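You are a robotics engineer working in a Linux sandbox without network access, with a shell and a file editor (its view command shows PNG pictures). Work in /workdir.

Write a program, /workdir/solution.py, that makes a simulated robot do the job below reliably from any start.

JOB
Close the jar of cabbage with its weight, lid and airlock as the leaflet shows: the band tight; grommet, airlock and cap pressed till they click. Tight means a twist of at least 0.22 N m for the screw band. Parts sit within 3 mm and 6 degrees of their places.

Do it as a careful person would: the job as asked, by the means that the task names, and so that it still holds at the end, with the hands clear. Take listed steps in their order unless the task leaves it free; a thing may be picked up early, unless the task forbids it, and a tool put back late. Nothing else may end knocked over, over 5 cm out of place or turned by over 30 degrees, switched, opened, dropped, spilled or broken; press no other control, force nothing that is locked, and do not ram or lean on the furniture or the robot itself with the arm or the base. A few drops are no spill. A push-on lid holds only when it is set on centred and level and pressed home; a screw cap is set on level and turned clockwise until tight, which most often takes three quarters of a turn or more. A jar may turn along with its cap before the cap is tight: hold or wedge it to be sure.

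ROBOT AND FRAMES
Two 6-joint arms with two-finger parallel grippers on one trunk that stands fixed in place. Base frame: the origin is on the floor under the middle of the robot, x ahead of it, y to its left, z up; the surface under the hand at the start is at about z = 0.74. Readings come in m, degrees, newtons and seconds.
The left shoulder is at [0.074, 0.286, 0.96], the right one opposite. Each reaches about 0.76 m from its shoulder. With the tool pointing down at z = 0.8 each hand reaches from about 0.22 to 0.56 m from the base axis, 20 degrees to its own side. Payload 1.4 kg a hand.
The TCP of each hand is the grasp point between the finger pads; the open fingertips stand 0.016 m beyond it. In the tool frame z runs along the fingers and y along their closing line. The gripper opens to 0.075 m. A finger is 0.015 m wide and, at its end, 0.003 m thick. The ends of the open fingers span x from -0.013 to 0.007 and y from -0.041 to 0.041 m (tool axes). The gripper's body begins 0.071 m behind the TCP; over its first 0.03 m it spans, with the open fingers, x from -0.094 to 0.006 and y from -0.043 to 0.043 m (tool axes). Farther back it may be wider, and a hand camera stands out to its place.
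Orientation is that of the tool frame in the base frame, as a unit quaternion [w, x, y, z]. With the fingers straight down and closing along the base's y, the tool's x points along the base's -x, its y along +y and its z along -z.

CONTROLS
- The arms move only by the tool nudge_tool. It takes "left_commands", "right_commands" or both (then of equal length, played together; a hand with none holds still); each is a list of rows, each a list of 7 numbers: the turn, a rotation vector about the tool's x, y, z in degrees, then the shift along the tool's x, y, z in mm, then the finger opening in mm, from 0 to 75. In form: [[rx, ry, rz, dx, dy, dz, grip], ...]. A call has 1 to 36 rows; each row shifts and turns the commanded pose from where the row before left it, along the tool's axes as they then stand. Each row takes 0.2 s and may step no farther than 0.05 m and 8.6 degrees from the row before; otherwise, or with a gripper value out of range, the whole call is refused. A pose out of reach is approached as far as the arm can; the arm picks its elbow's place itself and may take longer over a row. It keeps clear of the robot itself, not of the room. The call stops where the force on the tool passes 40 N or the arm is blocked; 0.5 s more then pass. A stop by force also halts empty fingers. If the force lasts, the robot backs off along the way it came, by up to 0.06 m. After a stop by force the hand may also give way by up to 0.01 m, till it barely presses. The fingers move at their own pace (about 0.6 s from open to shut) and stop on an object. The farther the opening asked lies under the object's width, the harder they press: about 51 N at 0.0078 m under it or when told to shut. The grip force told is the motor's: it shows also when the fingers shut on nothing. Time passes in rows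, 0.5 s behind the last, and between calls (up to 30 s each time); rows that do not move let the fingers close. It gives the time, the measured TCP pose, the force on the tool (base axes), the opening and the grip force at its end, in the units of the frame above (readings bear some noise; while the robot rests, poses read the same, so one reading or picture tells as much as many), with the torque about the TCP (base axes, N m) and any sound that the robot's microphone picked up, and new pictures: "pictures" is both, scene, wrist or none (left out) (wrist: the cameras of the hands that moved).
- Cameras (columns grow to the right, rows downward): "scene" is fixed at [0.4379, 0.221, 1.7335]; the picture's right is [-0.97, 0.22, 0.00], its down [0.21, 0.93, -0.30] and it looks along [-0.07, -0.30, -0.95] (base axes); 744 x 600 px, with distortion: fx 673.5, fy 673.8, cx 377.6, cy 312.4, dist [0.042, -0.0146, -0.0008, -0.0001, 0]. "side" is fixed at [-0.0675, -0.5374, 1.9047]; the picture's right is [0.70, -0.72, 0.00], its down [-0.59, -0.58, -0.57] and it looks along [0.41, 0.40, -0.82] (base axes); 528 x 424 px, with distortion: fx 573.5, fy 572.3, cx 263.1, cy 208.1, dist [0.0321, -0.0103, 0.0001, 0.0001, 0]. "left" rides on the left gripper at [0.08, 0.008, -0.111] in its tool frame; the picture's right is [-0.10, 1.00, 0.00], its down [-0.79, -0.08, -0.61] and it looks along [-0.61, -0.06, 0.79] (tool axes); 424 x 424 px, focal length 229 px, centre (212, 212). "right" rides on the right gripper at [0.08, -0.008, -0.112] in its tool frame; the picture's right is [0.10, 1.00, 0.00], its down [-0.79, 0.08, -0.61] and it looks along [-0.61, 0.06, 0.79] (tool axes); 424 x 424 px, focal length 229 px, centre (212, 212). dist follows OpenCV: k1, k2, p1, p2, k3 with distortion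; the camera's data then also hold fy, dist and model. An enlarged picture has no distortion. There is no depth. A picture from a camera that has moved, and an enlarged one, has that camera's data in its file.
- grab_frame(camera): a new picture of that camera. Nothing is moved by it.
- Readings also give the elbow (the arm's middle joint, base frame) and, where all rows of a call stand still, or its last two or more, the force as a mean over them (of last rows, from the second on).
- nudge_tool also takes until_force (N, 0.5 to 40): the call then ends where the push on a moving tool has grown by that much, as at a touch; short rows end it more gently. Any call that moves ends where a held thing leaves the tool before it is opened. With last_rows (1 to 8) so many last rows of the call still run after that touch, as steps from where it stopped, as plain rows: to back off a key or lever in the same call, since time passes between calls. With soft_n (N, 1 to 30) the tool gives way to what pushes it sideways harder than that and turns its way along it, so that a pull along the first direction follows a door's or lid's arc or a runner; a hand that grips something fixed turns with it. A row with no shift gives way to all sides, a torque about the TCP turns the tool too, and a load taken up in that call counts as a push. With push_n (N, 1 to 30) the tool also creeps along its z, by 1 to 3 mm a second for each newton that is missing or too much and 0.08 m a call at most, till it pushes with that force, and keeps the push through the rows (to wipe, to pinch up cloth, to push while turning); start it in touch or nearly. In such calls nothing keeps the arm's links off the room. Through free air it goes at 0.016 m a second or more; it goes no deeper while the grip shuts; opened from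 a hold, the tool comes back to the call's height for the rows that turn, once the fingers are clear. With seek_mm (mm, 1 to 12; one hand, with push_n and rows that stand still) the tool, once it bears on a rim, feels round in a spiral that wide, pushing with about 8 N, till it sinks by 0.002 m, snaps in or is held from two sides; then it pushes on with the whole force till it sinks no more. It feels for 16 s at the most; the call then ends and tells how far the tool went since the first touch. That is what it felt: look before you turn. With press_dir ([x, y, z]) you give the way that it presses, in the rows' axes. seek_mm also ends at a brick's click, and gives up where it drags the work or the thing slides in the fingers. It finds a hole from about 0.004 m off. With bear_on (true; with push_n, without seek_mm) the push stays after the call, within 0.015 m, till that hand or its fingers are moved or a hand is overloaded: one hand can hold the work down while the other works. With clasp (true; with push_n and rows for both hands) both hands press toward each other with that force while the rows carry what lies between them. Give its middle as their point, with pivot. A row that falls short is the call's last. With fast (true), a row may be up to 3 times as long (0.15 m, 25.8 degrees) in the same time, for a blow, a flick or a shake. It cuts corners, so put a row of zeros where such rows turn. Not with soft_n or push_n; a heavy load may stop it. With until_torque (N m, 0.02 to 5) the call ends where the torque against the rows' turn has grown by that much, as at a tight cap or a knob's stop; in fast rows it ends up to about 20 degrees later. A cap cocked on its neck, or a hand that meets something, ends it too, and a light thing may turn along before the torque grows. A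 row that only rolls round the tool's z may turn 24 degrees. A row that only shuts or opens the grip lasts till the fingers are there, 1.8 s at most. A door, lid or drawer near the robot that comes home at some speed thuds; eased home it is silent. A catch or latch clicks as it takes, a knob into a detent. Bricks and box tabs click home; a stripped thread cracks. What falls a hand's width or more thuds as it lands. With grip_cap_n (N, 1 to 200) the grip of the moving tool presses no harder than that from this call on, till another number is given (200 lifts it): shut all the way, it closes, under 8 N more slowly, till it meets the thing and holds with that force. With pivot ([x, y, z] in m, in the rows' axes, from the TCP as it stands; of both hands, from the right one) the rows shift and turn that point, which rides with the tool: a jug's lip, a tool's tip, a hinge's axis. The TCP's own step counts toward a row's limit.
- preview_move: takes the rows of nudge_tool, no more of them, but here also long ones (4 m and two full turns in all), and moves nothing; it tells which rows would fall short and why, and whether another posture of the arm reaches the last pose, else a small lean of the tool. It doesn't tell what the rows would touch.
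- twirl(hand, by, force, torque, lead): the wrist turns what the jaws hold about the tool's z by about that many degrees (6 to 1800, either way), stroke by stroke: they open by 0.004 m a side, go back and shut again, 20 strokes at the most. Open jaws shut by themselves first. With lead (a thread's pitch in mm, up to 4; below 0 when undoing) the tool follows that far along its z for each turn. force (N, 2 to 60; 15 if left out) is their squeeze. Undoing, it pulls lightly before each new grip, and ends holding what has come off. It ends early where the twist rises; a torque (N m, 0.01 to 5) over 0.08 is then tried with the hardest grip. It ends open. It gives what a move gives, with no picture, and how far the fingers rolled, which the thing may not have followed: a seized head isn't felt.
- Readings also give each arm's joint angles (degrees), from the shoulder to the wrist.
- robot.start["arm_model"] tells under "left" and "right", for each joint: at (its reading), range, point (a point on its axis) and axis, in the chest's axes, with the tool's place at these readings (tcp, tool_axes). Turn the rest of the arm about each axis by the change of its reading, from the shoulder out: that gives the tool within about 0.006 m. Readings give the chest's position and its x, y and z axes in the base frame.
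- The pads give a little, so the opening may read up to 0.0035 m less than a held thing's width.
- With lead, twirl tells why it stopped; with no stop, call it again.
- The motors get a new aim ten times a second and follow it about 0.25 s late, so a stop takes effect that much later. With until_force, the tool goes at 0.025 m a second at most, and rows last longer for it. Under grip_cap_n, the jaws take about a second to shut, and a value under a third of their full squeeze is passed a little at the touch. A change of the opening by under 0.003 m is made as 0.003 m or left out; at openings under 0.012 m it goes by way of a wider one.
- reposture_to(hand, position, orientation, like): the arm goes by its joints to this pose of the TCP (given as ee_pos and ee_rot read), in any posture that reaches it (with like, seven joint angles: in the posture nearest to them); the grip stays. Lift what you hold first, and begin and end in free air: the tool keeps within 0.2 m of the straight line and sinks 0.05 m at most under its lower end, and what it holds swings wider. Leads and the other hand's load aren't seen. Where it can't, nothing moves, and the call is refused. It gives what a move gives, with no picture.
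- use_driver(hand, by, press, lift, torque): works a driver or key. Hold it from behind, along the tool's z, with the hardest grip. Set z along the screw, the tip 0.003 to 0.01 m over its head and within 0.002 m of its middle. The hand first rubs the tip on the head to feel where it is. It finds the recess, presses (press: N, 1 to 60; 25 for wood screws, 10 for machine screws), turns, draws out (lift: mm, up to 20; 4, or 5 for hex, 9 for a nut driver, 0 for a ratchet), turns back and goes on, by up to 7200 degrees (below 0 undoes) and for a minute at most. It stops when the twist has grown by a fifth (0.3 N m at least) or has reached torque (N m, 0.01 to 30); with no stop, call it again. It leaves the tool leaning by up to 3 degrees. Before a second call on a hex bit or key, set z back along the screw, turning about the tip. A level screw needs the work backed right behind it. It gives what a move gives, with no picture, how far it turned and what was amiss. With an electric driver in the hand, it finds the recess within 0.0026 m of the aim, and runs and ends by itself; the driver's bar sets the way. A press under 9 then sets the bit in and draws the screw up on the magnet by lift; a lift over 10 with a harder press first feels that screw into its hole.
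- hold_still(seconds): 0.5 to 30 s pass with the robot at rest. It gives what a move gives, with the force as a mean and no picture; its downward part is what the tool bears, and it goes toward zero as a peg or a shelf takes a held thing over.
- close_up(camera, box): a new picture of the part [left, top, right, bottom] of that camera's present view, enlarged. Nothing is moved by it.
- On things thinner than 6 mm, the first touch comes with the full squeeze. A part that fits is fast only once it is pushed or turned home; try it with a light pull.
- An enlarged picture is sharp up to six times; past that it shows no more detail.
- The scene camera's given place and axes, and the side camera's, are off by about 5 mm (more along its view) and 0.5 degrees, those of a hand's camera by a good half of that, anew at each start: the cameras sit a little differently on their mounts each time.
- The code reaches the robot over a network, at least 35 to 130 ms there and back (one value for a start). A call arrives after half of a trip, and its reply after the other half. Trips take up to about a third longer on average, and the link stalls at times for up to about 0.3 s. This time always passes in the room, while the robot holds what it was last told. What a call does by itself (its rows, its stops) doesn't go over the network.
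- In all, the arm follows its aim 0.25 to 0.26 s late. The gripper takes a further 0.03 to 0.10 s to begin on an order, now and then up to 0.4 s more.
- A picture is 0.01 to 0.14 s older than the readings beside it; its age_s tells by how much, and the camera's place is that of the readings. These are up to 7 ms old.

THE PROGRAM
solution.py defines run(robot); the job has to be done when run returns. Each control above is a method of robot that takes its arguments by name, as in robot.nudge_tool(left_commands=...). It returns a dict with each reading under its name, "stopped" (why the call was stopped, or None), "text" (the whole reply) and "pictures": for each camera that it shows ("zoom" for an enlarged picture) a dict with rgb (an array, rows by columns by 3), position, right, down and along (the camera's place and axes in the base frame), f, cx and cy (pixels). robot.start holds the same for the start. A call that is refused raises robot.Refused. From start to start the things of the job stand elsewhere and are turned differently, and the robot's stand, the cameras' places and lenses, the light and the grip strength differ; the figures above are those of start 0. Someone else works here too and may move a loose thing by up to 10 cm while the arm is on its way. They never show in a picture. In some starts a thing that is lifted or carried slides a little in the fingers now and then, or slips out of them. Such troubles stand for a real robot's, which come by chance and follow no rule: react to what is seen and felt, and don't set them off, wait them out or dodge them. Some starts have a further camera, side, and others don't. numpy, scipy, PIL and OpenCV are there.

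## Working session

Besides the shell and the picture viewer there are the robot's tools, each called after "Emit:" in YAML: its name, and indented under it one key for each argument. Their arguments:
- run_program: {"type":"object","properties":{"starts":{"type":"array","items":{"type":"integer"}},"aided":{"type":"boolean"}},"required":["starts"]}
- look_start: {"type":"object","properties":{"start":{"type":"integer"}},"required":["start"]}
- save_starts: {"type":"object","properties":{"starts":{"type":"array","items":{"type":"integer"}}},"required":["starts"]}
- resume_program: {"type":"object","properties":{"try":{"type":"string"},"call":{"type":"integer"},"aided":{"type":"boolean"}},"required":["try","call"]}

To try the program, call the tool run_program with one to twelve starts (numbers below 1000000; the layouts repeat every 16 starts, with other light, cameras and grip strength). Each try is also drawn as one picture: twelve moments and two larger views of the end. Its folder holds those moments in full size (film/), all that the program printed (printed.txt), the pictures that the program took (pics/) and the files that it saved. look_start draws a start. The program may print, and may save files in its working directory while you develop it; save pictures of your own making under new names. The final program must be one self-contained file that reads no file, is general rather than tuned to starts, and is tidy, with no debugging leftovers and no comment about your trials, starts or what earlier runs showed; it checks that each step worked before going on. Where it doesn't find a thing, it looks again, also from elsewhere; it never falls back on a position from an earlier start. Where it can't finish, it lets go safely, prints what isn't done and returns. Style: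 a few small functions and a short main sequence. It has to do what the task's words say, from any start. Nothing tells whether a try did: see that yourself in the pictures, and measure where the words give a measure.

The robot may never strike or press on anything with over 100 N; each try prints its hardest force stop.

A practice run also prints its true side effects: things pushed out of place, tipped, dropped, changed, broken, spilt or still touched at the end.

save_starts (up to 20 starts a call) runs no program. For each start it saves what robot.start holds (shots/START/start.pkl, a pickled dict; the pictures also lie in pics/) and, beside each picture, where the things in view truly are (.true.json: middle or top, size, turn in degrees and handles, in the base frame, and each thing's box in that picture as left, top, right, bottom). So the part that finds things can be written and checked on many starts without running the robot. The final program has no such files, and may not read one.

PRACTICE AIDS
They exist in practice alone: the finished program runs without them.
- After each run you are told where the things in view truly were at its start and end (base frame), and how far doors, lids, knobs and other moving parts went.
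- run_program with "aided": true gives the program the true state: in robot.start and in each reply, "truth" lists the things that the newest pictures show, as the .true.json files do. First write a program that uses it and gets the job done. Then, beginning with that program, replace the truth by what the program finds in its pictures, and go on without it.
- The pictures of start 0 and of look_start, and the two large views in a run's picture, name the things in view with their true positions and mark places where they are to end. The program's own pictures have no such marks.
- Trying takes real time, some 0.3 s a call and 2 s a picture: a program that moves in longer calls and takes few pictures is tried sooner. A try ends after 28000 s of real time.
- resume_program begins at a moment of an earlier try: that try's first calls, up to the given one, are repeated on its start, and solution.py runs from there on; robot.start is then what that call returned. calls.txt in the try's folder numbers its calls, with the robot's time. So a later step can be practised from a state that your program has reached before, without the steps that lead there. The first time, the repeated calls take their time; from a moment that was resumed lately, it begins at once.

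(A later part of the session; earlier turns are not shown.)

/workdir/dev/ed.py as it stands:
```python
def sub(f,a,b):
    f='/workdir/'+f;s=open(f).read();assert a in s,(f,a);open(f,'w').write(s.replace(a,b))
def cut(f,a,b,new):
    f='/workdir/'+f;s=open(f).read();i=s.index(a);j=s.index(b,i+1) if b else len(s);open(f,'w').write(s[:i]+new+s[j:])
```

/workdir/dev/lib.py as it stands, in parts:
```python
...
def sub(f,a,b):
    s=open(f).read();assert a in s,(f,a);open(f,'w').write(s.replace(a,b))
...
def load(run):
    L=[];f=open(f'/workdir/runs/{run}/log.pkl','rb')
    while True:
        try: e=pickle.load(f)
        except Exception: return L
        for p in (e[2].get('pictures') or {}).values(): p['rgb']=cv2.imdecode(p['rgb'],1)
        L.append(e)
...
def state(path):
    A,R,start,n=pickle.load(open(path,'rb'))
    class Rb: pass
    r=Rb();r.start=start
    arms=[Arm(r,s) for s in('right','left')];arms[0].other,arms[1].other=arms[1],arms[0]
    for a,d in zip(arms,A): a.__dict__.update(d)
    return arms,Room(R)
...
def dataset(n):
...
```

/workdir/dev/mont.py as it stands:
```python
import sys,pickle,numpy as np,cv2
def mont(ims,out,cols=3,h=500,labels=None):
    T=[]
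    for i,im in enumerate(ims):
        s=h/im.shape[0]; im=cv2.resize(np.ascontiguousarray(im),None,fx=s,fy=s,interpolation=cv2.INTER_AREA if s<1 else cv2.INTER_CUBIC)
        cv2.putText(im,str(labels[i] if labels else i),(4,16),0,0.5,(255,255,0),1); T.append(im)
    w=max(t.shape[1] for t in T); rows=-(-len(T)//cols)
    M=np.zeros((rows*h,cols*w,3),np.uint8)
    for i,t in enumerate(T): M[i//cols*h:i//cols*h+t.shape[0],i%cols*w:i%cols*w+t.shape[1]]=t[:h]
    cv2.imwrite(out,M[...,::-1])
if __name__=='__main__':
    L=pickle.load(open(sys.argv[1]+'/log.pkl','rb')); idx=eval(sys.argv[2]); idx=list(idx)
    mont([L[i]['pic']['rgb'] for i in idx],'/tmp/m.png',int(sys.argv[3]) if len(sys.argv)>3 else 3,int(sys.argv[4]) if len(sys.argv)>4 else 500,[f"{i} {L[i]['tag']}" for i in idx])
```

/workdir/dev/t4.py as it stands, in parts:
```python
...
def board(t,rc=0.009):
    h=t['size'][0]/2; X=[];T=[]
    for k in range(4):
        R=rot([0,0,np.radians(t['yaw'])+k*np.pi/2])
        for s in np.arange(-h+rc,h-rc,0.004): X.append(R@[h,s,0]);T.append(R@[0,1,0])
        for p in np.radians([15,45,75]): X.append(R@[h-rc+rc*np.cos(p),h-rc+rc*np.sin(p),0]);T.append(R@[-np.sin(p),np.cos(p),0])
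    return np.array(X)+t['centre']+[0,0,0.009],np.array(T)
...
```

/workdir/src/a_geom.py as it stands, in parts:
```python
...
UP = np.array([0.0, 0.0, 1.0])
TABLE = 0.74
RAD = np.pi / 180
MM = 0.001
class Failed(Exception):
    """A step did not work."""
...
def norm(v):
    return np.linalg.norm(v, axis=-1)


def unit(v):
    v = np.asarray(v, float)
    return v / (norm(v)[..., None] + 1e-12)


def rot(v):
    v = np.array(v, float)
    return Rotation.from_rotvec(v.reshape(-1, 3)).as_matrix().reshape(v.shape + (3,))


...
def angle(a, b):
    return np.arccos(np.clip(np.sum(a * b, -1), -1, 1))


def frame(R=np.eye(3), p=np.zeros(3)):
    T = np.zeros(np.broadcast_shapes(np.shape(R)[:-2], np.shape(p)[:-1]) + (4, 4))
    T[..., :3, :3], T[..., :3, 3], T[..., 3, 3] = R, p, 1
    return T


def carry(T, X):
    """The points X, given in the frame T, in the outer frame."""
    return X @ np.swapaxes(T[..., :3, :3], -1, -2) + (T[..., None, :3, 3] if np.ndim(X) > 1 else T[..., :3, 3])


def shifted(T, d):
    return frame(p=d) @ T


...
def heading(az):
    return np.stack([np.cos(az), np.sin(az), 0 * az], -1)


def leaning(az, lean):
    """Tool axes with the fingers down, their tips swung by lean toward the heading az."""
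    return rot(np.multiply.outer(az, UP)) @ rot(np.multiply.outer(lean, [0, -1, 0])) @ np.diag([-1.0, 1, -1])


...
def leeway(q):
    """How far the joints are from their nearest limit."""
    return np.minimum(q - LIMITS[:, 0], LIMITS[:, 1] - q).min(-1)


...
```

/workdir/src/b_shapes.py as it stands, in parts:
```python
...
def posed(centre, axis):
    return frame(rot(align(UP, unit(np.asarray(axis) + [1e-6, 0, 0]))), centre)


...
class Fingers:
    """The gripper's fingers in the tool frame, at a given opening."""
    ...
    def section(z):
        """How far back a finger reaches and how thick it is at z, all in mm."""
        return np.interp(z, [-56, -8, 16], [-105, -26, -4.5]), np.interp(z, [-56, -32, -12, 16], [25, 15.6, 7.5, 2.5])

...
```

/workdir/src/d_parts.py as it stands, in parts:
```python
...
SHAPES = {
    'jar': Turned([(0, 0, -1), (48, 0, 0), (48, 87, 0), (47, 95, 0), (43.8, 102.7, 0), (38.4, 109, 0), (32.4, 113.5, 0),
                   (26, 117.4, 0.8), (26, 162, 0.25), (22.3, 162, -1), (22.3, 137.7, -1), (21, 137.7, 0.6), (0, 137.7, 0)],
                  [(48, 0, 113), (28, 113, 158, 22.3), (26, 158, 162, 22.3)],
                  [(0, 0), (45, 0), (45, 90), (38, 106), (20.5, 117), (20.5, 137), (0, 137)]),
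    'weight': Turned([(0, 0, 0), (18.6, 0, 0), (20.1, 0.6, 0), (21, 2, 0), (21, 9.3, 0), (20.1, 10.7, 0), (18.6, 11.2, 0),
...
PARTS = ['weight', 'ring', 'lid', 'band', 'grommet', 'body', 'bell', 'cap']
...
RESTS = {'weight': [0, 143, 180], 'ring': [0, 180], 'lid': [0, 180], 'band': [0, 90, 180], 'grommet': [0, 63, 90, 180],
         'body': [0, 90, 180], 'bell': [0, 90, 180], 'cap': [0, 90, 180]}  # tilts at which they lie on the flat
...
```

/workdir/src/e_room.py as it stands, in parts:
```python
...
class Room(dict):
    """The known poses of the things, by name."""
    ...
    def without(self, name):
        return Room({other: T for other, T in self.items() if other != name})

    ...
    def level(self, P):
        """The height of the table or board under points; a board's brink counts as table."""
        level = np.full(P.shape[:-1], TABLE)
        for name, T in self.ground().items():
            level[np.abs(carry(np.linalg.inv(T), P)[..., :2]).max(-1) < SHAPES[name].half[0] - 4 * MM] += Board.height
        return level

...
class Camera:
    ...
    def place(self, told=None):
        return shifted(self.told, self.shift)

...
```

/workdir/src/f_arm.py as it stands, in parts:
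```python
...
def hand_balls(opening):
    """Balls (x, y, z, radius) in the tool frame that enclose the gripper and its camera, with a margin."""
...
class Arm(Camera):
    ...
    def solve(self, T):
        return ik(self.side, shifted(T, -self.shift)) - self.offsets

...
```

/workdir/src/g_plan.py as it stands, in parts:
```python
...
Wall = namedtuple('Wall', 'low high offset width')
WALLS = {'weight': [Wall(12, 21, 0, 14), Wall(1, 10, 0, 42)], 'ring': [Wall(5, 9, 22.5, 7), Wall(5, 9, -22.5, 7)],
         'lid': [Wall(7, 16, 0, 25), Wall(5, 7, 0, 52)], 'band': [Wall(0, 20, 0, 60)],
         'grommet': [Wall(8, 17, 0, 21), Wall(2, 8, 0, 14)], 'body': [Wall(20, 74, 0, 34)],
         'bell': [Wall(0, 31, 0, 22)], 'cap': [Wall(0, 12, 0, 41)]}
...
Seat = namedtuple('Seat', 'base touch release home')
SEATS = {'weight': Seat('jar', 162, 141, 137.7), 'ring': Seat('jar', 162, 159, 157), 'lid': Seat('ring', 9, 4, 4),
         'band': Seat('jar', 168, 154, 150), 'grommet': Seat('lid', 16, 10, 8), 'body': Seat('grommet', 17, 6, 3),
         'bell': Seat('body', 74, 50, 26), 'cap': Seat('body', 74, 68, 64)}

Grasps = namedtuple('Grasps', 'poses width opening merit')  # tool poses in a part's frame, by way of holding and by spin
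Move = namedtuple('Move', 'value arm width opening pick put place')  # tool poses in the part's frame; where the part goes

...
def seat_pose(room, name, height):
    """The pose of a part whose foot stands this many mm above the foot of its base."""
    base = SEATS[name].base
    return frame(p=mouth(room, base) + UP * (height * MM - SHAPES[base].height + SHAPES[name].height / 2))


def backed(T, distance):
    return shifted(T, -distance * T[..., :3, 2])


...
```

View /workdir/start0/pics/000_scene.png

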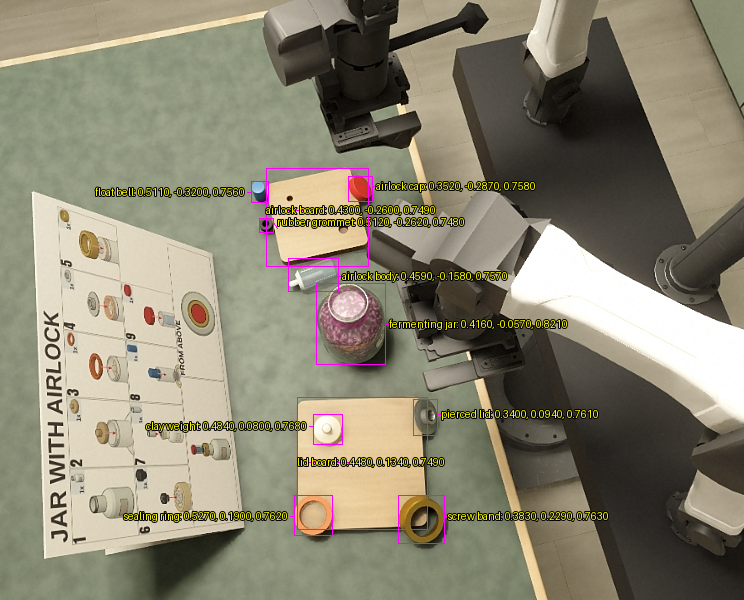

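```bash
cd /workdir; cat > /tmp/e.py <<'EOF'
exec(open('/workdir/dev/ed.py').read())
sub('src/g_plan.py',"'bell': Seat('body', 74, 50, 26), 'cap': Seat('body', 74, 68, 64)}","'bell': Seat('body', 74, 54, 27), 'cap': Seat('body', 74, 68, 66)}")
cut('src/g_plan.py','@cache',None,'''def spun(G):
    """Tool poses in a part's frame, spun about its axis."""
    return frame(rot(np.outer(np.arange(0, 360, 12) * RAD, UP))) @ G[..., None, :, :]


@cache
def grasps(name):
    """The ways to hold a part; their merit grows with the length of wall that lies well within the pads."""
    shape, ways = SHAPES[name], []
    for wall in WALLS[name]:
        opening = min(wall.width + (10 if wall.width < 15 else 14), 75) * MM
        balls, line = hand_balls(opening), np.arange(wall.low + 0.25, wall.high, 0.5)[:, None] * UP * MM - UP * shape.height / 2
        for lean, height, depth in product(np.arange(-144, 145, 6) * RAD, np.linspace(0.1, 0.9, 3 + len(line) // 40), (2, 4, 7, 12)):
            R = leaning(0.0, lean)
            G = frame(R, line[int(height * len(line))] + (R[:, 1] * wall.offset + R[:, 2] * (depth - 16)) * MM)
            x, _, z = carry(np.linalg.inv(G), line).T / MM
            cover = 0.5 * np.clip(np.min([7.5 - x, 0.55 * (16 - z), 0.7 * (x - Fingers.section(z)[0]) + 1.5], 0), 0, 4).sum()
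            if cover > 2.5 and min((shape.gap(carry(backed(G, d), balls[:, :3])) - balls[:, 3]).min() for d in (0, 0.01, 0.02)) > MM:
                ways.append((G, wall.width * MM, opening, 0.5 * np.log(min(cover, 60) / 20) - 0.5 * abs(lean - 15 * RAD)))
    G, width, opening, merit = map(np.array, zip(*ways))
    return Grasps(spun(G), width, opening, merit)


def rate(arms, room, ways, T, wanted=True):
    """How well each arm can take a part at T or leave it there, by way and by spin; -inf where it can't."""
    poses, values = T @ ways.poses, np.full((len(arms), *ways.poses.shape[:2]), -np.inf)
    for width, opening in set(zip(ways.width, ways.opening)):
        wide, shut = hand_balls(opening), hand_balls(width)
        lowest = (poses[..., 2, :] @ np.c_[wide[:, :3], np.ones(len(wide))].T - wide[:, 3]).min(-1)
        tried = np.nonzero(((ways.width == width) & wanted)[:, None] & (lowest > TABLE) & (poses[..., 2, 2] < 0.2))
        tool = poses[tried]
        stops = np.array([tool, backed(tool, 0.025), backed(tool, 0.06), shifted(tool, 0.04 * UP)])
        postures = np.array([arm.solve(stops) for arm in arms])
        free = leeway(postures).min(1)
        gap = np.where(free.max(0) > 2 * RAD, 3 * MM, 0)
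        for stop, hand in zip([*stops, tool, tool], [wide[::5], wide[::2], wide[::2], shut[::2], shut[:40], wide]):
            alive = gap > 0.5 * MM
            gap[alive] = np.minimum(gap[alive], (room.gap(carry(stop[alive], hand[:, :3])) - hand[:, 3]).min(-1))
        wrist = 0.5 * postures[:, 0, :, 4] ** 2 + 0.15 * postures[:, 0, :, 5] ** 2
        values[:, tried[0], tried[1]] = np.where((gap > 0.5 * MM) & (free > 2 * RAD),
                                                 0.3 * gap / MM + 3 * np.minimum(free, 0.15) - wrist, -np.inf)
    return values


def rate_seat(arms, room, ways, name):
    """As rate; a grasp counts less the nearer the seat comes to the rim of the hand's picture."""
    below = np.linalg.inv(ways.poses[:, 0] @ arms[0].mount) @ np.r_[0, 0, -SHAPES[name].height / 2 - 0.01, 1]
    aside = angle(unit(below[:, :3]), UP) / RAD
    values = rate(arms, room, ways, seat_pose(room, name, SEATS[name].release), aside < 34)
    return values - 0.06 * np.maximum(aside - 18, 0)[:, None]


def free_spots(room):
    """Three places far apart on the table or the lid board with room around them, the best first."""
    P = np.array([(x, y, 0) for x in np.arange(0.32, 0.47, 0.02) for y in np.arange(-0.4, 0.41, 0.02)])
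    P[:, 2] = room.level(P)
    around = P[:, None] + 0.045 * heading(np.arange(8) * np.pi / 4)
    P = P[(room.level(around) == P[:, 2:]).all(1)]
    others = [SHAPES[name].gap(carry(np.linalg.inv(T), P + 0.02 * UP)) * (0.6 if name in ('jar', 'leaflet') else 1)
              for name, T in room.items() if name != 'lid board']
    score, found = np.minimum(np.min(others, 0), 0.08) - 0.15 * np.abs(P[:, 0] - 0.38) - 0.05 * np.abs(np.abs(P[:, 1]) - 0.2), []
    while len(found) < 3 and score.max() > 0:
        found.append(P[score.argmax()])
        score[norm(P - found[-1]) < 0.15] = 0
    return found


def rests(room, name):
    """Poses in which a part can be set down."""
    axes = [UP] * (name != 'body') + list(heading(np.arange(8) * np.pi / 4)) * (90 in RESTS[name])
    poses = [posed(spot, axis) for spot in free_spots(room) for axis in axes]
    return [shifted(T, UP * (T[2, 3] - carry(T, SHAPES[name].hull)[:, 2].min())) for T in poses]


def best_move(arms, ways, here, there, place=None):
    value = here.max(2) + there.max(2) + ways.merit
    a, w = np.unravel_index(value.argmax(), value.shape)
    return Move(value[a, w], arms[a], ways.width[w], ways.opening[w], ways.poses[w, here[a, w].argmax()], place)


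def plan(arms, room, name):
    """The first move of the best way to take a part to its seat, with up to two rests on the way."""
    ways, others = grasps(name), room.without(name)
    here, seat = rate(arms, others, ways, room[name]), rate_seat(arms, others, ways, name)
    move = best_move(arms, ways, here, seat)
    if move.value < FAIR:
        places = rests(others, name)
        tables = [rate(arms, others, ways, T) for T in places]
        worth = [best_move(arms, ways, table, seat).value for table in tables]
        for table, T, value in zip(tables, places, worth):
            onward = max(min(best_move(arms, ways, table, further).value, v) for further, v in zip(tables, worth))
            first = best_move(arms, ways, here, table, T)
            value = min(first.value + 0.5, max(value, onward - 0.7)) + 0.1 * first.value - 0.9
            move = max(move, first._replace(value=value), key=lambda m: m.value)
    if move.value == -np.inf:
        raise Failed(f'no way to grasp the {name}')
    return move
''')
sub('src/g_plan.py',"Move = namedtuple('Move', 'value arm width opening pick put place')  # tool poses in the part's frame; where the part goes","Move = namedtuple('Move', 'value arm width opening pick place')  # place: where the part goes, None for its seat\nFAIR = 1.2  # a move of this value is worth no rest on the way")
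EOF
python3 /tmp/e.py
cat > dev/q1.py <<'EOF'
exec(open('/workdir/dev/lib.py').read());cv2.setNumThreads(1)
def lean_of(T): return np.arctan2(-T[2,0],-T[2,2])/RAD
for n in map(int,sys.argv[1:]):
    run=glob.glob(f'/workdir/runs/0[23][90]_start{n}')[0];arms,_=state(run+'/state_end.pkl')
    for a in arms: a.offsets*=0;a.shift*=0
    room=Room(pickle.load(open(run+'/recal.pkl','rb'))[0]);line=[];t0=time.time()
    for k in PARTS:
        s=f'{k}({angle(room[k][:3,2],UP)/RAD:.0f})'
        for i in range(3):
            try: m=plan(arms,room,k)
            except Failed as e: s+=' FAIL';break
            s+=f' {m.arm.side[0]}{lean_of(m.pick):.0f}w{m.width/MM:.0f}:{m.value:.1f}'
            if m.place is None: break
            room[k]=m.place;s+=f'->t{angle(m.place[:3,2],UP)/RAD:.0f}'
        line.append(s);room[k]=seat_pose(room,k,SEATS[k].home)
    print(n%16,'jar',room['jar'][:2,3],' | '.join(line),f'{time.time()-t0:.0f}s',flush=True)
EOF
export OMP_NUM_THREADS=1; (python3 dev/q1.py 48 49 50 51 52 53 54 55 > /tmp/o1 2>&1 &) ; python3 dev/q1.py 56 57 59 60 61 62 63 > /tmp/o2 2>&1; sleep 20; cat /tmp/o1 /tmp/o2
```

```text
0 jar [ 0.4  -0.05] weight(0) l18w14:2.4 | ring(0) l18w7:1.2 | lid(45) r12w25:2.0 | band(27) l18w60:2.8 | grommet(0) r12w21:2.4 | body(90) l60w34:1.4 | bell(0) r24w22:2.1 | cap(47) r-30w41:1.7 15s
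1 jar [ 0.5  -0.05] weight(0) l30w14:2.1 | ring(0) l-0w7:0.5->t0 r18w7:1.2 | lid(22) r24w25:2.0 | band(0) l30w60:2.8 | grommet(90) r-90w21:1.2->t90 l90w21:2.0 | body(90) FAIL | bell(0) r30w22:2.0 | cap(0) r30w41:2.3 29s
2 jar [ 0.45 -0.11] weight(0) r24w14:2.3 | ring(0) l-0w7:0.6->t0 r12w7:1.3 | lid(0) r12w25:2.4 | band(0) r18w60:2.9 | grommet(0) r18w21:2.3 | body(91) r-48w34:1.9 | bell(89) r-96w22:0.1->t90 l90w22:1.4 | cap(41) r24w41:2.5 21s
3 jar [ 0.42 -0.07] weight(0) r12w14:2.6 | ring(0) r30w7:0.6->t0 r12w7:1.3 | lid(0) r12w25:2.4 | band(26) r48w60:2.7 | grommet(0) r24w21:1.8 | body(90) r84w34:2.5 | bell(0) r24w22:2.1 | cap(48) r-30w41:1.7 13s
4 jar [ 0.48 -0.09] weight(0) l30w14:2.1 | ring(0) l-0w7:0.5->t0 r12w7:1.2 | lid(0) r18w25:2.1 | band(0) r18w60:2.9 | grommet(0) r18w21:2.0 | body(90) r72w34:2.7 | bell(0) r24w22:2.1 | cap(180) FAIL 19s
5 jar [ 0.39 -0.07] weight(0) r12w14:2.6 | ring(48) l18w7:0.9 | lid(0) r12w25:2.4 | band(0) l18w60:2.9 | grommet(0) r12w21:2.0 | body(90) r66w34:2.1 | bell(0) r18w22:2.2 | cap(50) r18w41:2.5 15s
6 jar [ 0.47 -0.06] weight(0) l30w14:2.1 | ring(0) l-0w7:0.5->t0 r12w7:1.2 | lid(23) l66w25:2.0 | band(28) r18w60:2.8 | grommet(63) r78w21:2.2 | body(90) r-42w34:2.0 | bell(89) r-90w22:1.0->t90 l90w22:1.7 | cap(43) r42w41:2.6 21s
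8 jar [ 0.53 -0.03] weight(52) l60w14:0.3 | ring(0) FAIL | lid(0) r30w25:2.0 | band(27) l36w60:2.6 | grommet(0) r30w21:1.6 | body(90) r102w34:2.1->t90 r66w34:2.8 | bell(0) r36w22:1.9 | cap(0) r36w41:2.1 23s
9 jar [ 0.41 -0.08] weight(0) l18w14:2.4 | ring(0) l18w7:1.1 | lid(0) r12w25:2.4 | band(23) r30w60:2.7 | grommet(0) r12w21:1.9 | body(90) r66w34:2.4 | bell(0) r24w22:2.1 | cap(0) r18w41:2.4 14s
11 jar [0.45 0.09] weight(0) l12w14:2.6 | ring(0) l12w7:1.3 | lid(0) l12w25:2.4 | band(28) l18w60:2.8 | grommet(0) l12w21:1.9 | body(1) r36w34:3.1 | bell(0) l24w22:2.1 | cap(0) l30w41:2.3 12s
12 jar [ 0.44 -0.02] weight(0) l18w14:2.4 | ring(0) l18w7:1.2 | lid(0) l18w25:2.1 | band(30) l18w60:2.8 | grommet(0) r18w21:2.3 | body(90) r90w34:2.0 | bell(0) r24w22:2.1 | cap(0) r24w41:2.2 12s
13 jar [ 0.57 -0.13] weight(0) r48w14:1.6 | ring(0) FAIL | lid(0) r30w25:2.0 | band(0) r30w60:2.8 | grommet(0) r30w21:1.5 | body(90) r90w34:2.2 | bell(0) r36w22:1.9 | cap(0) r36w41:2.1 9s
14 jar [ 0.49 -0.05] weight(48) l54w14:1.5 | ring(0) r42w7:0.4->t0 r18w7:1.2 | lid(0) r18w25:2.1 | band(25) r48w60:2.6 | grommet(180) r144w14:0.0->t90 l66w21:1.9 | body(0) r24w34:3.2 | bell(89) l78w22:1.0->t90 l84w22:1.8 | cap(0) r30w41:2.1 30s
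15 jar [ 0.43 -0.07] weight(53) r-18w14:1.8->t0 r12w14:2.6 | ring(0) r30w7:0.6->t0 r12w7:1.3 | lid(0) r12w25:2.4 | band(23) r24w60:2.8 | grommet(0) r12w21:2.0 | body(0) r18w34:3.2 | bell(0) r24w22:2.0 | cap(0) r24w41:2.3 18s
```

```bash
cd /workdir; cat > dev/q2.py <<'EOF'
exec(open('/workdir/dev/lib.py').read());cv2.setNumThreads(1)
def lean_of(T): return np.arctan2(-T[...,2,0],-T[...,2,2])/RAD
for a in sys.argv[1:]:
    n,k=a.split(':');n=int(n)
    run=glob.glob(f'/workdir/runs/0[23][90]_start{n}')[0];arms,_=state(run+'/state_end.pkl')
    for a in arms: a.offsets*=0;a.shift*=0
    room=Room(pickle.load(open(run+'/recal.pkl','rb'))[0])
    for p in PARTS[:PARTS.index(k)]: room[p]=seat_pose(room,p,SEATS[p].home)
    W=grasps(k);o=room.without(k);L=lean_of(W.poses[:,0]).round()
    print(n%16,k,room[k][:3,3],room[k][:3,2],len(L),'spots',[s.round(2).tolist() for s in free_spots(o)])
    here=rate(arms,o,W,room[k]);seat=rate_seat(arms,o,W,k)
    for w in set(W.width):
      m=W.width==w
      print(' width',w,'ways',sorted(set(L[m].astype(int).tolist())))
      for i,a in enumerate(arms):
        print('  ',a.side,'here',sorted(set(L[m&(here[i].max(1)>-9)].astype(int).tolist())),'seat',sorted(set(L[m&(seat[i].max(1)>-9)].astype(int).tolist())))
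EOF
python3 dev/q2.py 56:ring 61:ring 49:ring 49:body 52:cap 56:weight 50:bell 62:grommet 62:ring
```

```text
8 ring [0.55 0.22 0.76] [-0. -0.  1.] 114 spots [[0.36, 0.2, 0.74], [0.38, 0.36, 0.74], [0.38, -0.38, 0.74]]
 width 0.007 ways [-12, -6, 0, 6, 12, 18, 24, 30, 36, 42, 48]
   right here [] seat []
   left here [-12, -6, 0, 6, 12, 18, 24, 30, 36, 42, 48] seat []
13 ring [0.54 0.18 0.76] [-0. -0.  1.] 114 spots [[0.38, -0.2, 0.74], [0.38, 0.26, 0.74], [0.38, -0.36, 0.74]]
 width 0.007 ways [-12, -6, 0, 6, 12, 18, 24, 30, 36, 42, 48]
   right here [48] seat []
   left here [-12, -6, 0, 6, 12, 18, 24, 30, 36, 42, 48] seat []
1 ring [0.53 0.21 0.76] [-0.  0.  1.] 114 spots [[0.38, 0.34, 0.74], [0.38, -0.36, 0.74], [0.32, 0.2, 0.74]]
 width 0.007 ways [-12, -6, 0, 6, 12, 18, 24, 30, 36, 42, 48]
   right here [] seat [-12, 18]
   left here [-12, -6, 0, 6, 12, 18, 24, 30, 36, 42, 48] seat []
1 body [ 0.56 -0.24  0.76] [ 0.06 -1.    0.  ] 980 spots [[0.38, 0.28, 0.74], [0.36, 0.12, 0.74], [0.38, -0.36, 0.74]]
 width 0.034 ways [-144, -138, -132, -126, -120, -114, -108, -102, -96, -90, -84, -78, -72, -66, -60, -54, -48, -42, -36, -30, -24, -18, -12, -6, 0, 6, 12, 18, 24, 30, 36, 42, 48, 54, 60, 66, 72, 78, 84, 90, 96, 102, 108, 114, 120, 126, 132, 138, 144]
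   right here [] seat [-78, -72, -66, -60, -54, -48, -42, -36, -30, -24, 24, 30, 36, 42, 48, 54, 60, 66, 72, 78, 84, 90, 96]
   left here [] seat [-72, -66, -60, -54, -48, -42, -36, 36, 42, 48, 54, 60, 66, 72, 78, 84, 90, 96]
4 cap [ 0.33 -0.29  0.75] [ 0.   -0.01 -1.  ] 588 spots [[0.38, 0.22, 0.74], [0.38, 0.38, 0.74], [0.36, 0.06, 0.74]]
 width 0.041 ways [-144, -138, -132, -126, -120, -114, -108, -102, -96, -90, -84, -78, -72, -66, -60, -54, -48, -42, -36, -30, -24, -18, -12, -6, 0, 6, 12, 18, 24, 30, 36, 42, 48, 54, 60, 66, 72, 78, 84, 90, 96, 102, 108, 114, 120, 126, 132, 138, 144]
   right here [-144, -138, -132, 144] seat [-78, -72, -66, -60, -54, -48, -42, -36, -30, -24, 24, 30, 36, 42, 48, 54, 60, 66, 72, 78, 84, 90, 96]
   left here [-144, -138, -132] seat [-78, -72, 42, 48, 54, 60, 66, 72, 78, 84, 90, 96]
8 weight [0.62 0.16 0.76] [ 0.42 -0.67  0.62] 633 spots [[0.36, 0.2, 0.74], [0.38, 0.36, 0.74], [0.38, -0.38, 0.74]]
 width 0.042 ways [-144, -138, -132, -126, -120, -114, -108, -102, -96, -90, -84, -78, -72, -66, -60, -54, -48, -42, -36, -30, -24, -18, -12, -6, 0, 6, 12, 18, 24, 30, 36, 42, 48, 54, 60, 66, 72, 78, 84, 90, 96, 102, 108, 114, 120, 126, 132, 138, 144]
   right here [] seat []
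   left here [60, 66, 72, 78, 84, 90, 96] seat []
 width 0.014 ways [-54, -48, -42, -36, -30, -24, -18, -12, -6, 0, 6, 12, 18, 24, 30, 36, 42, 48, 54, 60, 66, 72, 78, 84, 90]
   right here [72, 78] seat [24, 30, 36, 42, 48, 54, 60]
   left here [60, 66, 72, 78, 84, 90] seat [36, 42, 48, 54, 60]
2 bell [ 0.42 -0.18  0.75] [0.01 1.   0.01] 784 spots [[0.4, 0.18, 0.76], [0.38, 0.34, 0.74], [0.32, 0.04, 0.74]]
 width 0.022 ways [-144, -138, -132, -126, -120, -114, -108, -102, -96, -90, -84, -78, -72, -66, -60, -54, -48, -42, -36, -30, -24, -18, -12, -6, 0, 6, 12, 18, 24, 30, 36, 42, 48, 54, 60, 66, 72, 78, 84, 90, 96, 102, 108, 114, 120, 126, 132, 138, 144]
   right here [-96] seat [-54, -48, -42, -36, -30, -24, 24, 30, 36, 42, 48, 54, 60, 66, 72, 78, 84, 90, 96]
   left here [] seat [-54, 42, 48, 54, 60, 66, 72, 78, 84, 90, 96]
14 grommet [ 0.58 -0.24  0.75] [ 0. -0. -1.] 911 spots [[0.4, 0.2, 0.76], [0.38, -0.36, 0.74], [0.38, 0.36, 0.74]]
 width 0.021 ways [-144, -138, -132, -126, -120, -114, -108, -102, -96, -90, -84, -78, -72, -66, -60, -54, -48, -42, -36, -30, -24, -18, -12, -6, 0, 6, 12, 18, 24, 30, 36, 42, 48, 54, 60, 66, 72, 78, 84, 90, 96, 102, 108, 114, 120, 126, 132, 138, 144]
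   right here [-144, -138, -132] seat [-66, -60, -54, -48, -42, -36, -30, -24, 18, 24, 30, 36, 42, 48, 54, 60, 66, 72, 78, 84, 90]
   left here [] seat [-66, -60, -54, -48, -42, -36, -30, 30, 36, 42, 48, 54, 60, 66, 72, 78, 84, 90]
 width 0.014 ways [-144, -138, -132, -126, -120, -114, -108, -102, -96, -90, -84, -78, -72, -66, -60, -54, -48, -42, -36, -30, -24, -18, -12, 24, 30, 36, 42, 48, 54, 60, 66, 72, 78, 84, 90, 96, 102, 108, 114, 120, 126, 132, 138, 144]
   right here [-144, -138, -132, 144] seat []
   left here [] seat []
14 ring [0.51 0.2  0.76] [-0.  0.  1.] 114 spots [[0.38, -0.36, 0.74], [0.38, 0.36, 0.74], [0.44, 0.18, 0.76]]
 width 0.007 ways [-12, -6, 0, 6, 12, 18, 24, 30, 36, 42, 48]
   right here [42, 48] seat [-12, 18]
   left here [-12, -6, 0, 6, 12, 18, 24, 30, 36, 42, 48] seat []
```

```bash
cd /workdir; cat > /tmp/v.py <<'EOF'
exec(open('/workdir/dev/lib.py').read())
ims=[];lab=[]
for n,k in ((49,'body'),(50,'bell'),(55,'bell'),(62,'grommet')):
    room,data,tr,L=dataset(n)
    for v in data[k]: ims.append(cv2.resize(v.rgb.clip(0,255).astype(np.uint8),(300,300)));lab.append(f'{n} {k}')
mont(ims,'/tmp/m.png',6,230,lab)
EOF
python3 /tmp/v.py; ls runs | tail -30 | tr '\n' ' '
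```

```text
014_start10 015_start10 016_start10 017_start10 018_start10 019_start10 020_start10 021_start10 022_start10 023_start10 024_start0 025_start0 026_start10 027_start10 028_start10 029_start48 029_start50 029_start54 029_start55 030_start49 030_start51 030_start52 030_start53 030_start56 030_start57 030_start59 030_start60 030_start61 030_start62 030_start63 
```

View /tmp/m.png

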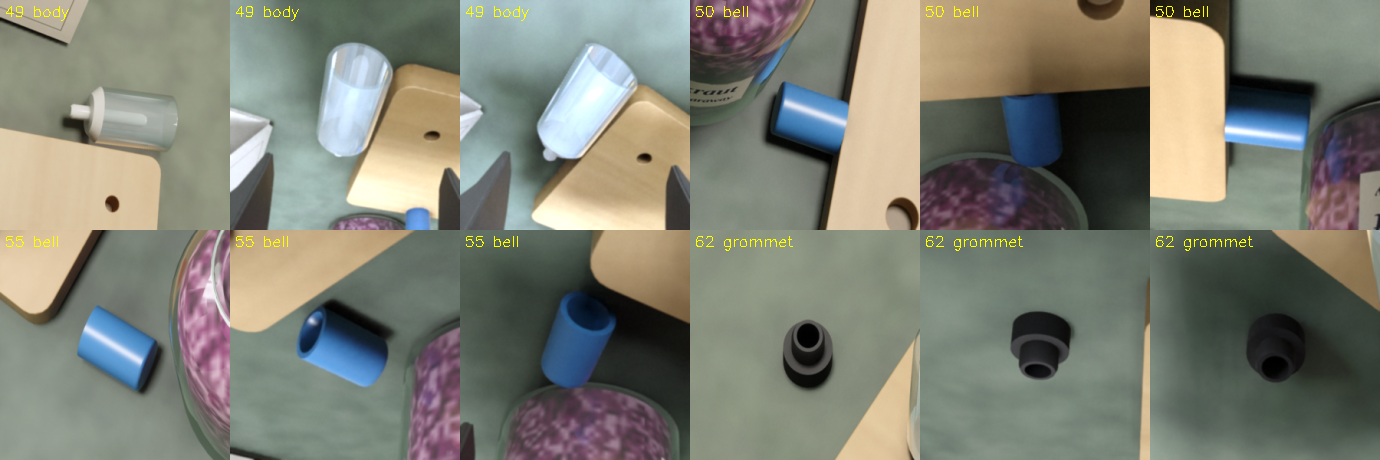

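```bash
cd /workdir; cat > /tmp/e.py <<'EOF'
exec(open('/workdir/dev/ed.py').read())
f='src/g_plan.py'
sub(f,"'body': [Wall(20, 74, 0, 34)],","'body': [Wall(20, 74, 0, 34), Wall(2, 13, 0, 9)],")
sub(f,"(R[:, 1] * wall.offset + R[:, 2] * (depth - 16)) * MM)","R @ [-np.clip(6 * lean, -2, 3), wall.offset, depth - 16] * MM)")
sub(f,"return Grasps(spun(G), width, opening, merit)","return Grasps(spun(G), width, opening, merit - merit.max())")
sub(f,"'ring': Seat('jar', 162, 159, 157)","'ring': Seat('jar', 162, 159.5, 157)")
cut(f,'def free_spots','def rests','''def free_spots(room):
    """Places with room around them: the best on the table to either side, and the best on the lid board."""
    P = np.array([(x, y, 0) for x in np.arange(0.32, 0.53, 0.02) for y in np.arange(-0.4, 0.41, 0.02)])
    P[:, 2] = room.level(P)
    P = P[(room.level(P[:, None] + 0.04 * heading(np.arange(8) * np.pi / 4)) == P[:, 2:]).all(1)]
    free = np.min([SHAPES[name].gap(carry(np.linalg.inv(T), P + 0.02 * UP)) * (0.6 if name in ('jar', 'leaflet') else 1)
                   for name, T in room.items() if name != 'lid board'], 0)
    score = np.minimum(free, 0.08) - 0.15 * np.abs(P[:, 0] - 0.39) - 0.08 * np.abs(np.abs(P[:, 1]) - 0.15)
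    raised, left = P[:, 2] > TABLE, P[:, 1] > room['jar'][1, 3]
    zones = [zone & (free > 0.03) for zone in (raised, ~raised & left, ~raised & ~left)]
    return [P[zone][score[zone].argmax()] for zone in zones if zone.any()]


''')
sub(f,"FAIR = 1.2","FAIR = 1.0")
EOF
python3 /tmp/e.py
export OMP_NUM_THREADS=1; (python3 dev/q1.py 48 49 50 51 52 53 54 55 > /tmp/o1 2>&1 &) ; python3 dev/q1.py 56 57 59 60 61 62 63 > /tmp/o2 2>&1; sleep 20; cat /tmp/o1 /tmp/o2
```

```text
0 jar [ 0.4  -0.05] weight(0) l18w14:2.3 | ring(0) l18w7:1.6 | lid(45) r42w25:2.5 | band(27) l18w60:2.3 | grommet(0) r30w21:2.2 | body(90) r-72w34:1.3->t90 l66w34:2.0 | bell(0) r24w22:1.8 | cap(47) r-30w41:1.5 30s
1 jar [ 0.5  -0.05] weight(0) l30w14:2.3 | ring(0) l30w7:1.6 | lid(22) r42w25:2.6 | band(0) l30w60:2.3 | grommet(90) r-90w21:1.0->t90 l84w21:1.7 | body(90) r-90w9:1.0->t90 l72w34:1.8 | bell(0) r30w22:1.8 | cap(0) r30w41:2.2 37s
2 jar [ 0.45 -0.11] weight(0) r24w14:2.3 | ring(0) l36w7:1.6 | lid(0) r42w25:2.6 | band(0) r18w60:2.4 | grommet(0) r30w21:1.9 | body(91) r-48w34:1.4 | bell(89) r-90w22:-0.6->t90 r78w22:0.9 | cap(41) r24w41:2.1 29s
3 jar [ 0.42 -0.07] weight(0) r18w14:2.3 | ring(0) l24w7:1.6 | lid(0) l42w25:2.6 | band(26) r48w60:2.2 | grommet(0) r30w21:1.8 | body(90) r84w34:2.0 | bell(0) r24w22:1.8 | cap(48) r-30w41:1.2 13s
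4 jar [ 0.48 -0.09] weight(0) r36w14:2.2 | ring(0) l36w7:1.6 | lid(0) r42w25:2.6 | band(0) r18w60:2.4 | grommet(0) r18w21:1.8 | body(90) r72w34:2.2 | bell(0) r30w22:1.8 | cap(180) l-132w41:-0.4->t90 l60w41:2.1 21s
5 jar [ 0.39 -0.07] weight(0) r18w14:2.3 | ring(48) l66w7:1.5 | lid(0) l42w25:2.6 | band(0) l18w60:2.4 | grommet(0) r12w21:1.8 | body(90) r66w34:1.5 | bell(0) r24w22:1.8 | cap(50) r24w41:2.1 15s
8 jar [ 0.53 -0.03] weight(52) l66w14:1.0 | ring(0) l36w7:1.6 | lid(0) l42w25:2.6 | band(27) l36w60:2.1 | grommet(0) r30w21:1.8 | body(90) r102w34:1.5->t90 l72w34:2.2 | bell(0) r42w22:1.7 | cap(0) r36w41:2.0 26s
9 jar [ 0.41 -0.08] weight(0) l24w14:2.3 | ring(0) l24w7:1.6 | lid(0) r42w25:2.6 | band(23) r30w60:2.2 | grommet(0) r12w21:1.7 | body(90) r66w34:1.8 | bell(0) r24w22:1.8 | cap(0) r24w41:2.2 14s
11 jar [0.45 0.09] weight(0) l18w14:2.3 | ring(0) l12w7:1.7 | lid(0) l42w25:2.6 | band(28) l18w60:2.3 | grommet(0) l18w21:1.8 | body(1) r36w34:2.5 | bell(0) l24w22:1.8 | cap(0) l30w41:2.2 14s
12 jar [ 0.44 -0.02] weight(0) l18w14:2.3 | ring(0) l18w7:1.6 | lid(0) r42w25:2.6 | band(30) l18w60:2.3 | grommet(0) r18w21:2.1 | body(90) r90w34:1.6 | bell(0) r30w22:1.8 | cap(0) r30w41:2.1 13s
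13 jar [ 0.57 -0.13] weight(0) r48w14:2.0 | ring(0) l54w7:1.5 | lid(0) r42w25:2.6 | band(0) r30w60:2.3 | grommet(0) r30w21:1.7 | body(90) r84w34:1.6 | bell(0) r36w22:1.8 | cap(0) r36w41:2.1 10s
14 jar [ 0.49 -0.05] weight(48) l54w14:1.8 | ring(0) l30w7:1.6 | lid(0) l42w25:2.6 | band(25) r48w60:2.1 | grommet(180) r144w14:-0.7->t90 l78w21:1.7 | body(0) r24w34:2.6 | bell(89) l84w22:0.7->t90 l84w22:1.5 | cap(0) r30w41:2.2 32s
15 jar [ 0.43 -0.07] weight(53) r-12w14:1.5->t0 r18w14:2.3 | ring(0) l24w7:1.6 | lid(0) l42w25:2.6 | band(23) r24w60:2.3 | grommet(0) r12w21:1.8 | body(0) r18w34:2.7 | bell(0) r24w22:1.8 | cap(0) r24w41:2.2 18s
```

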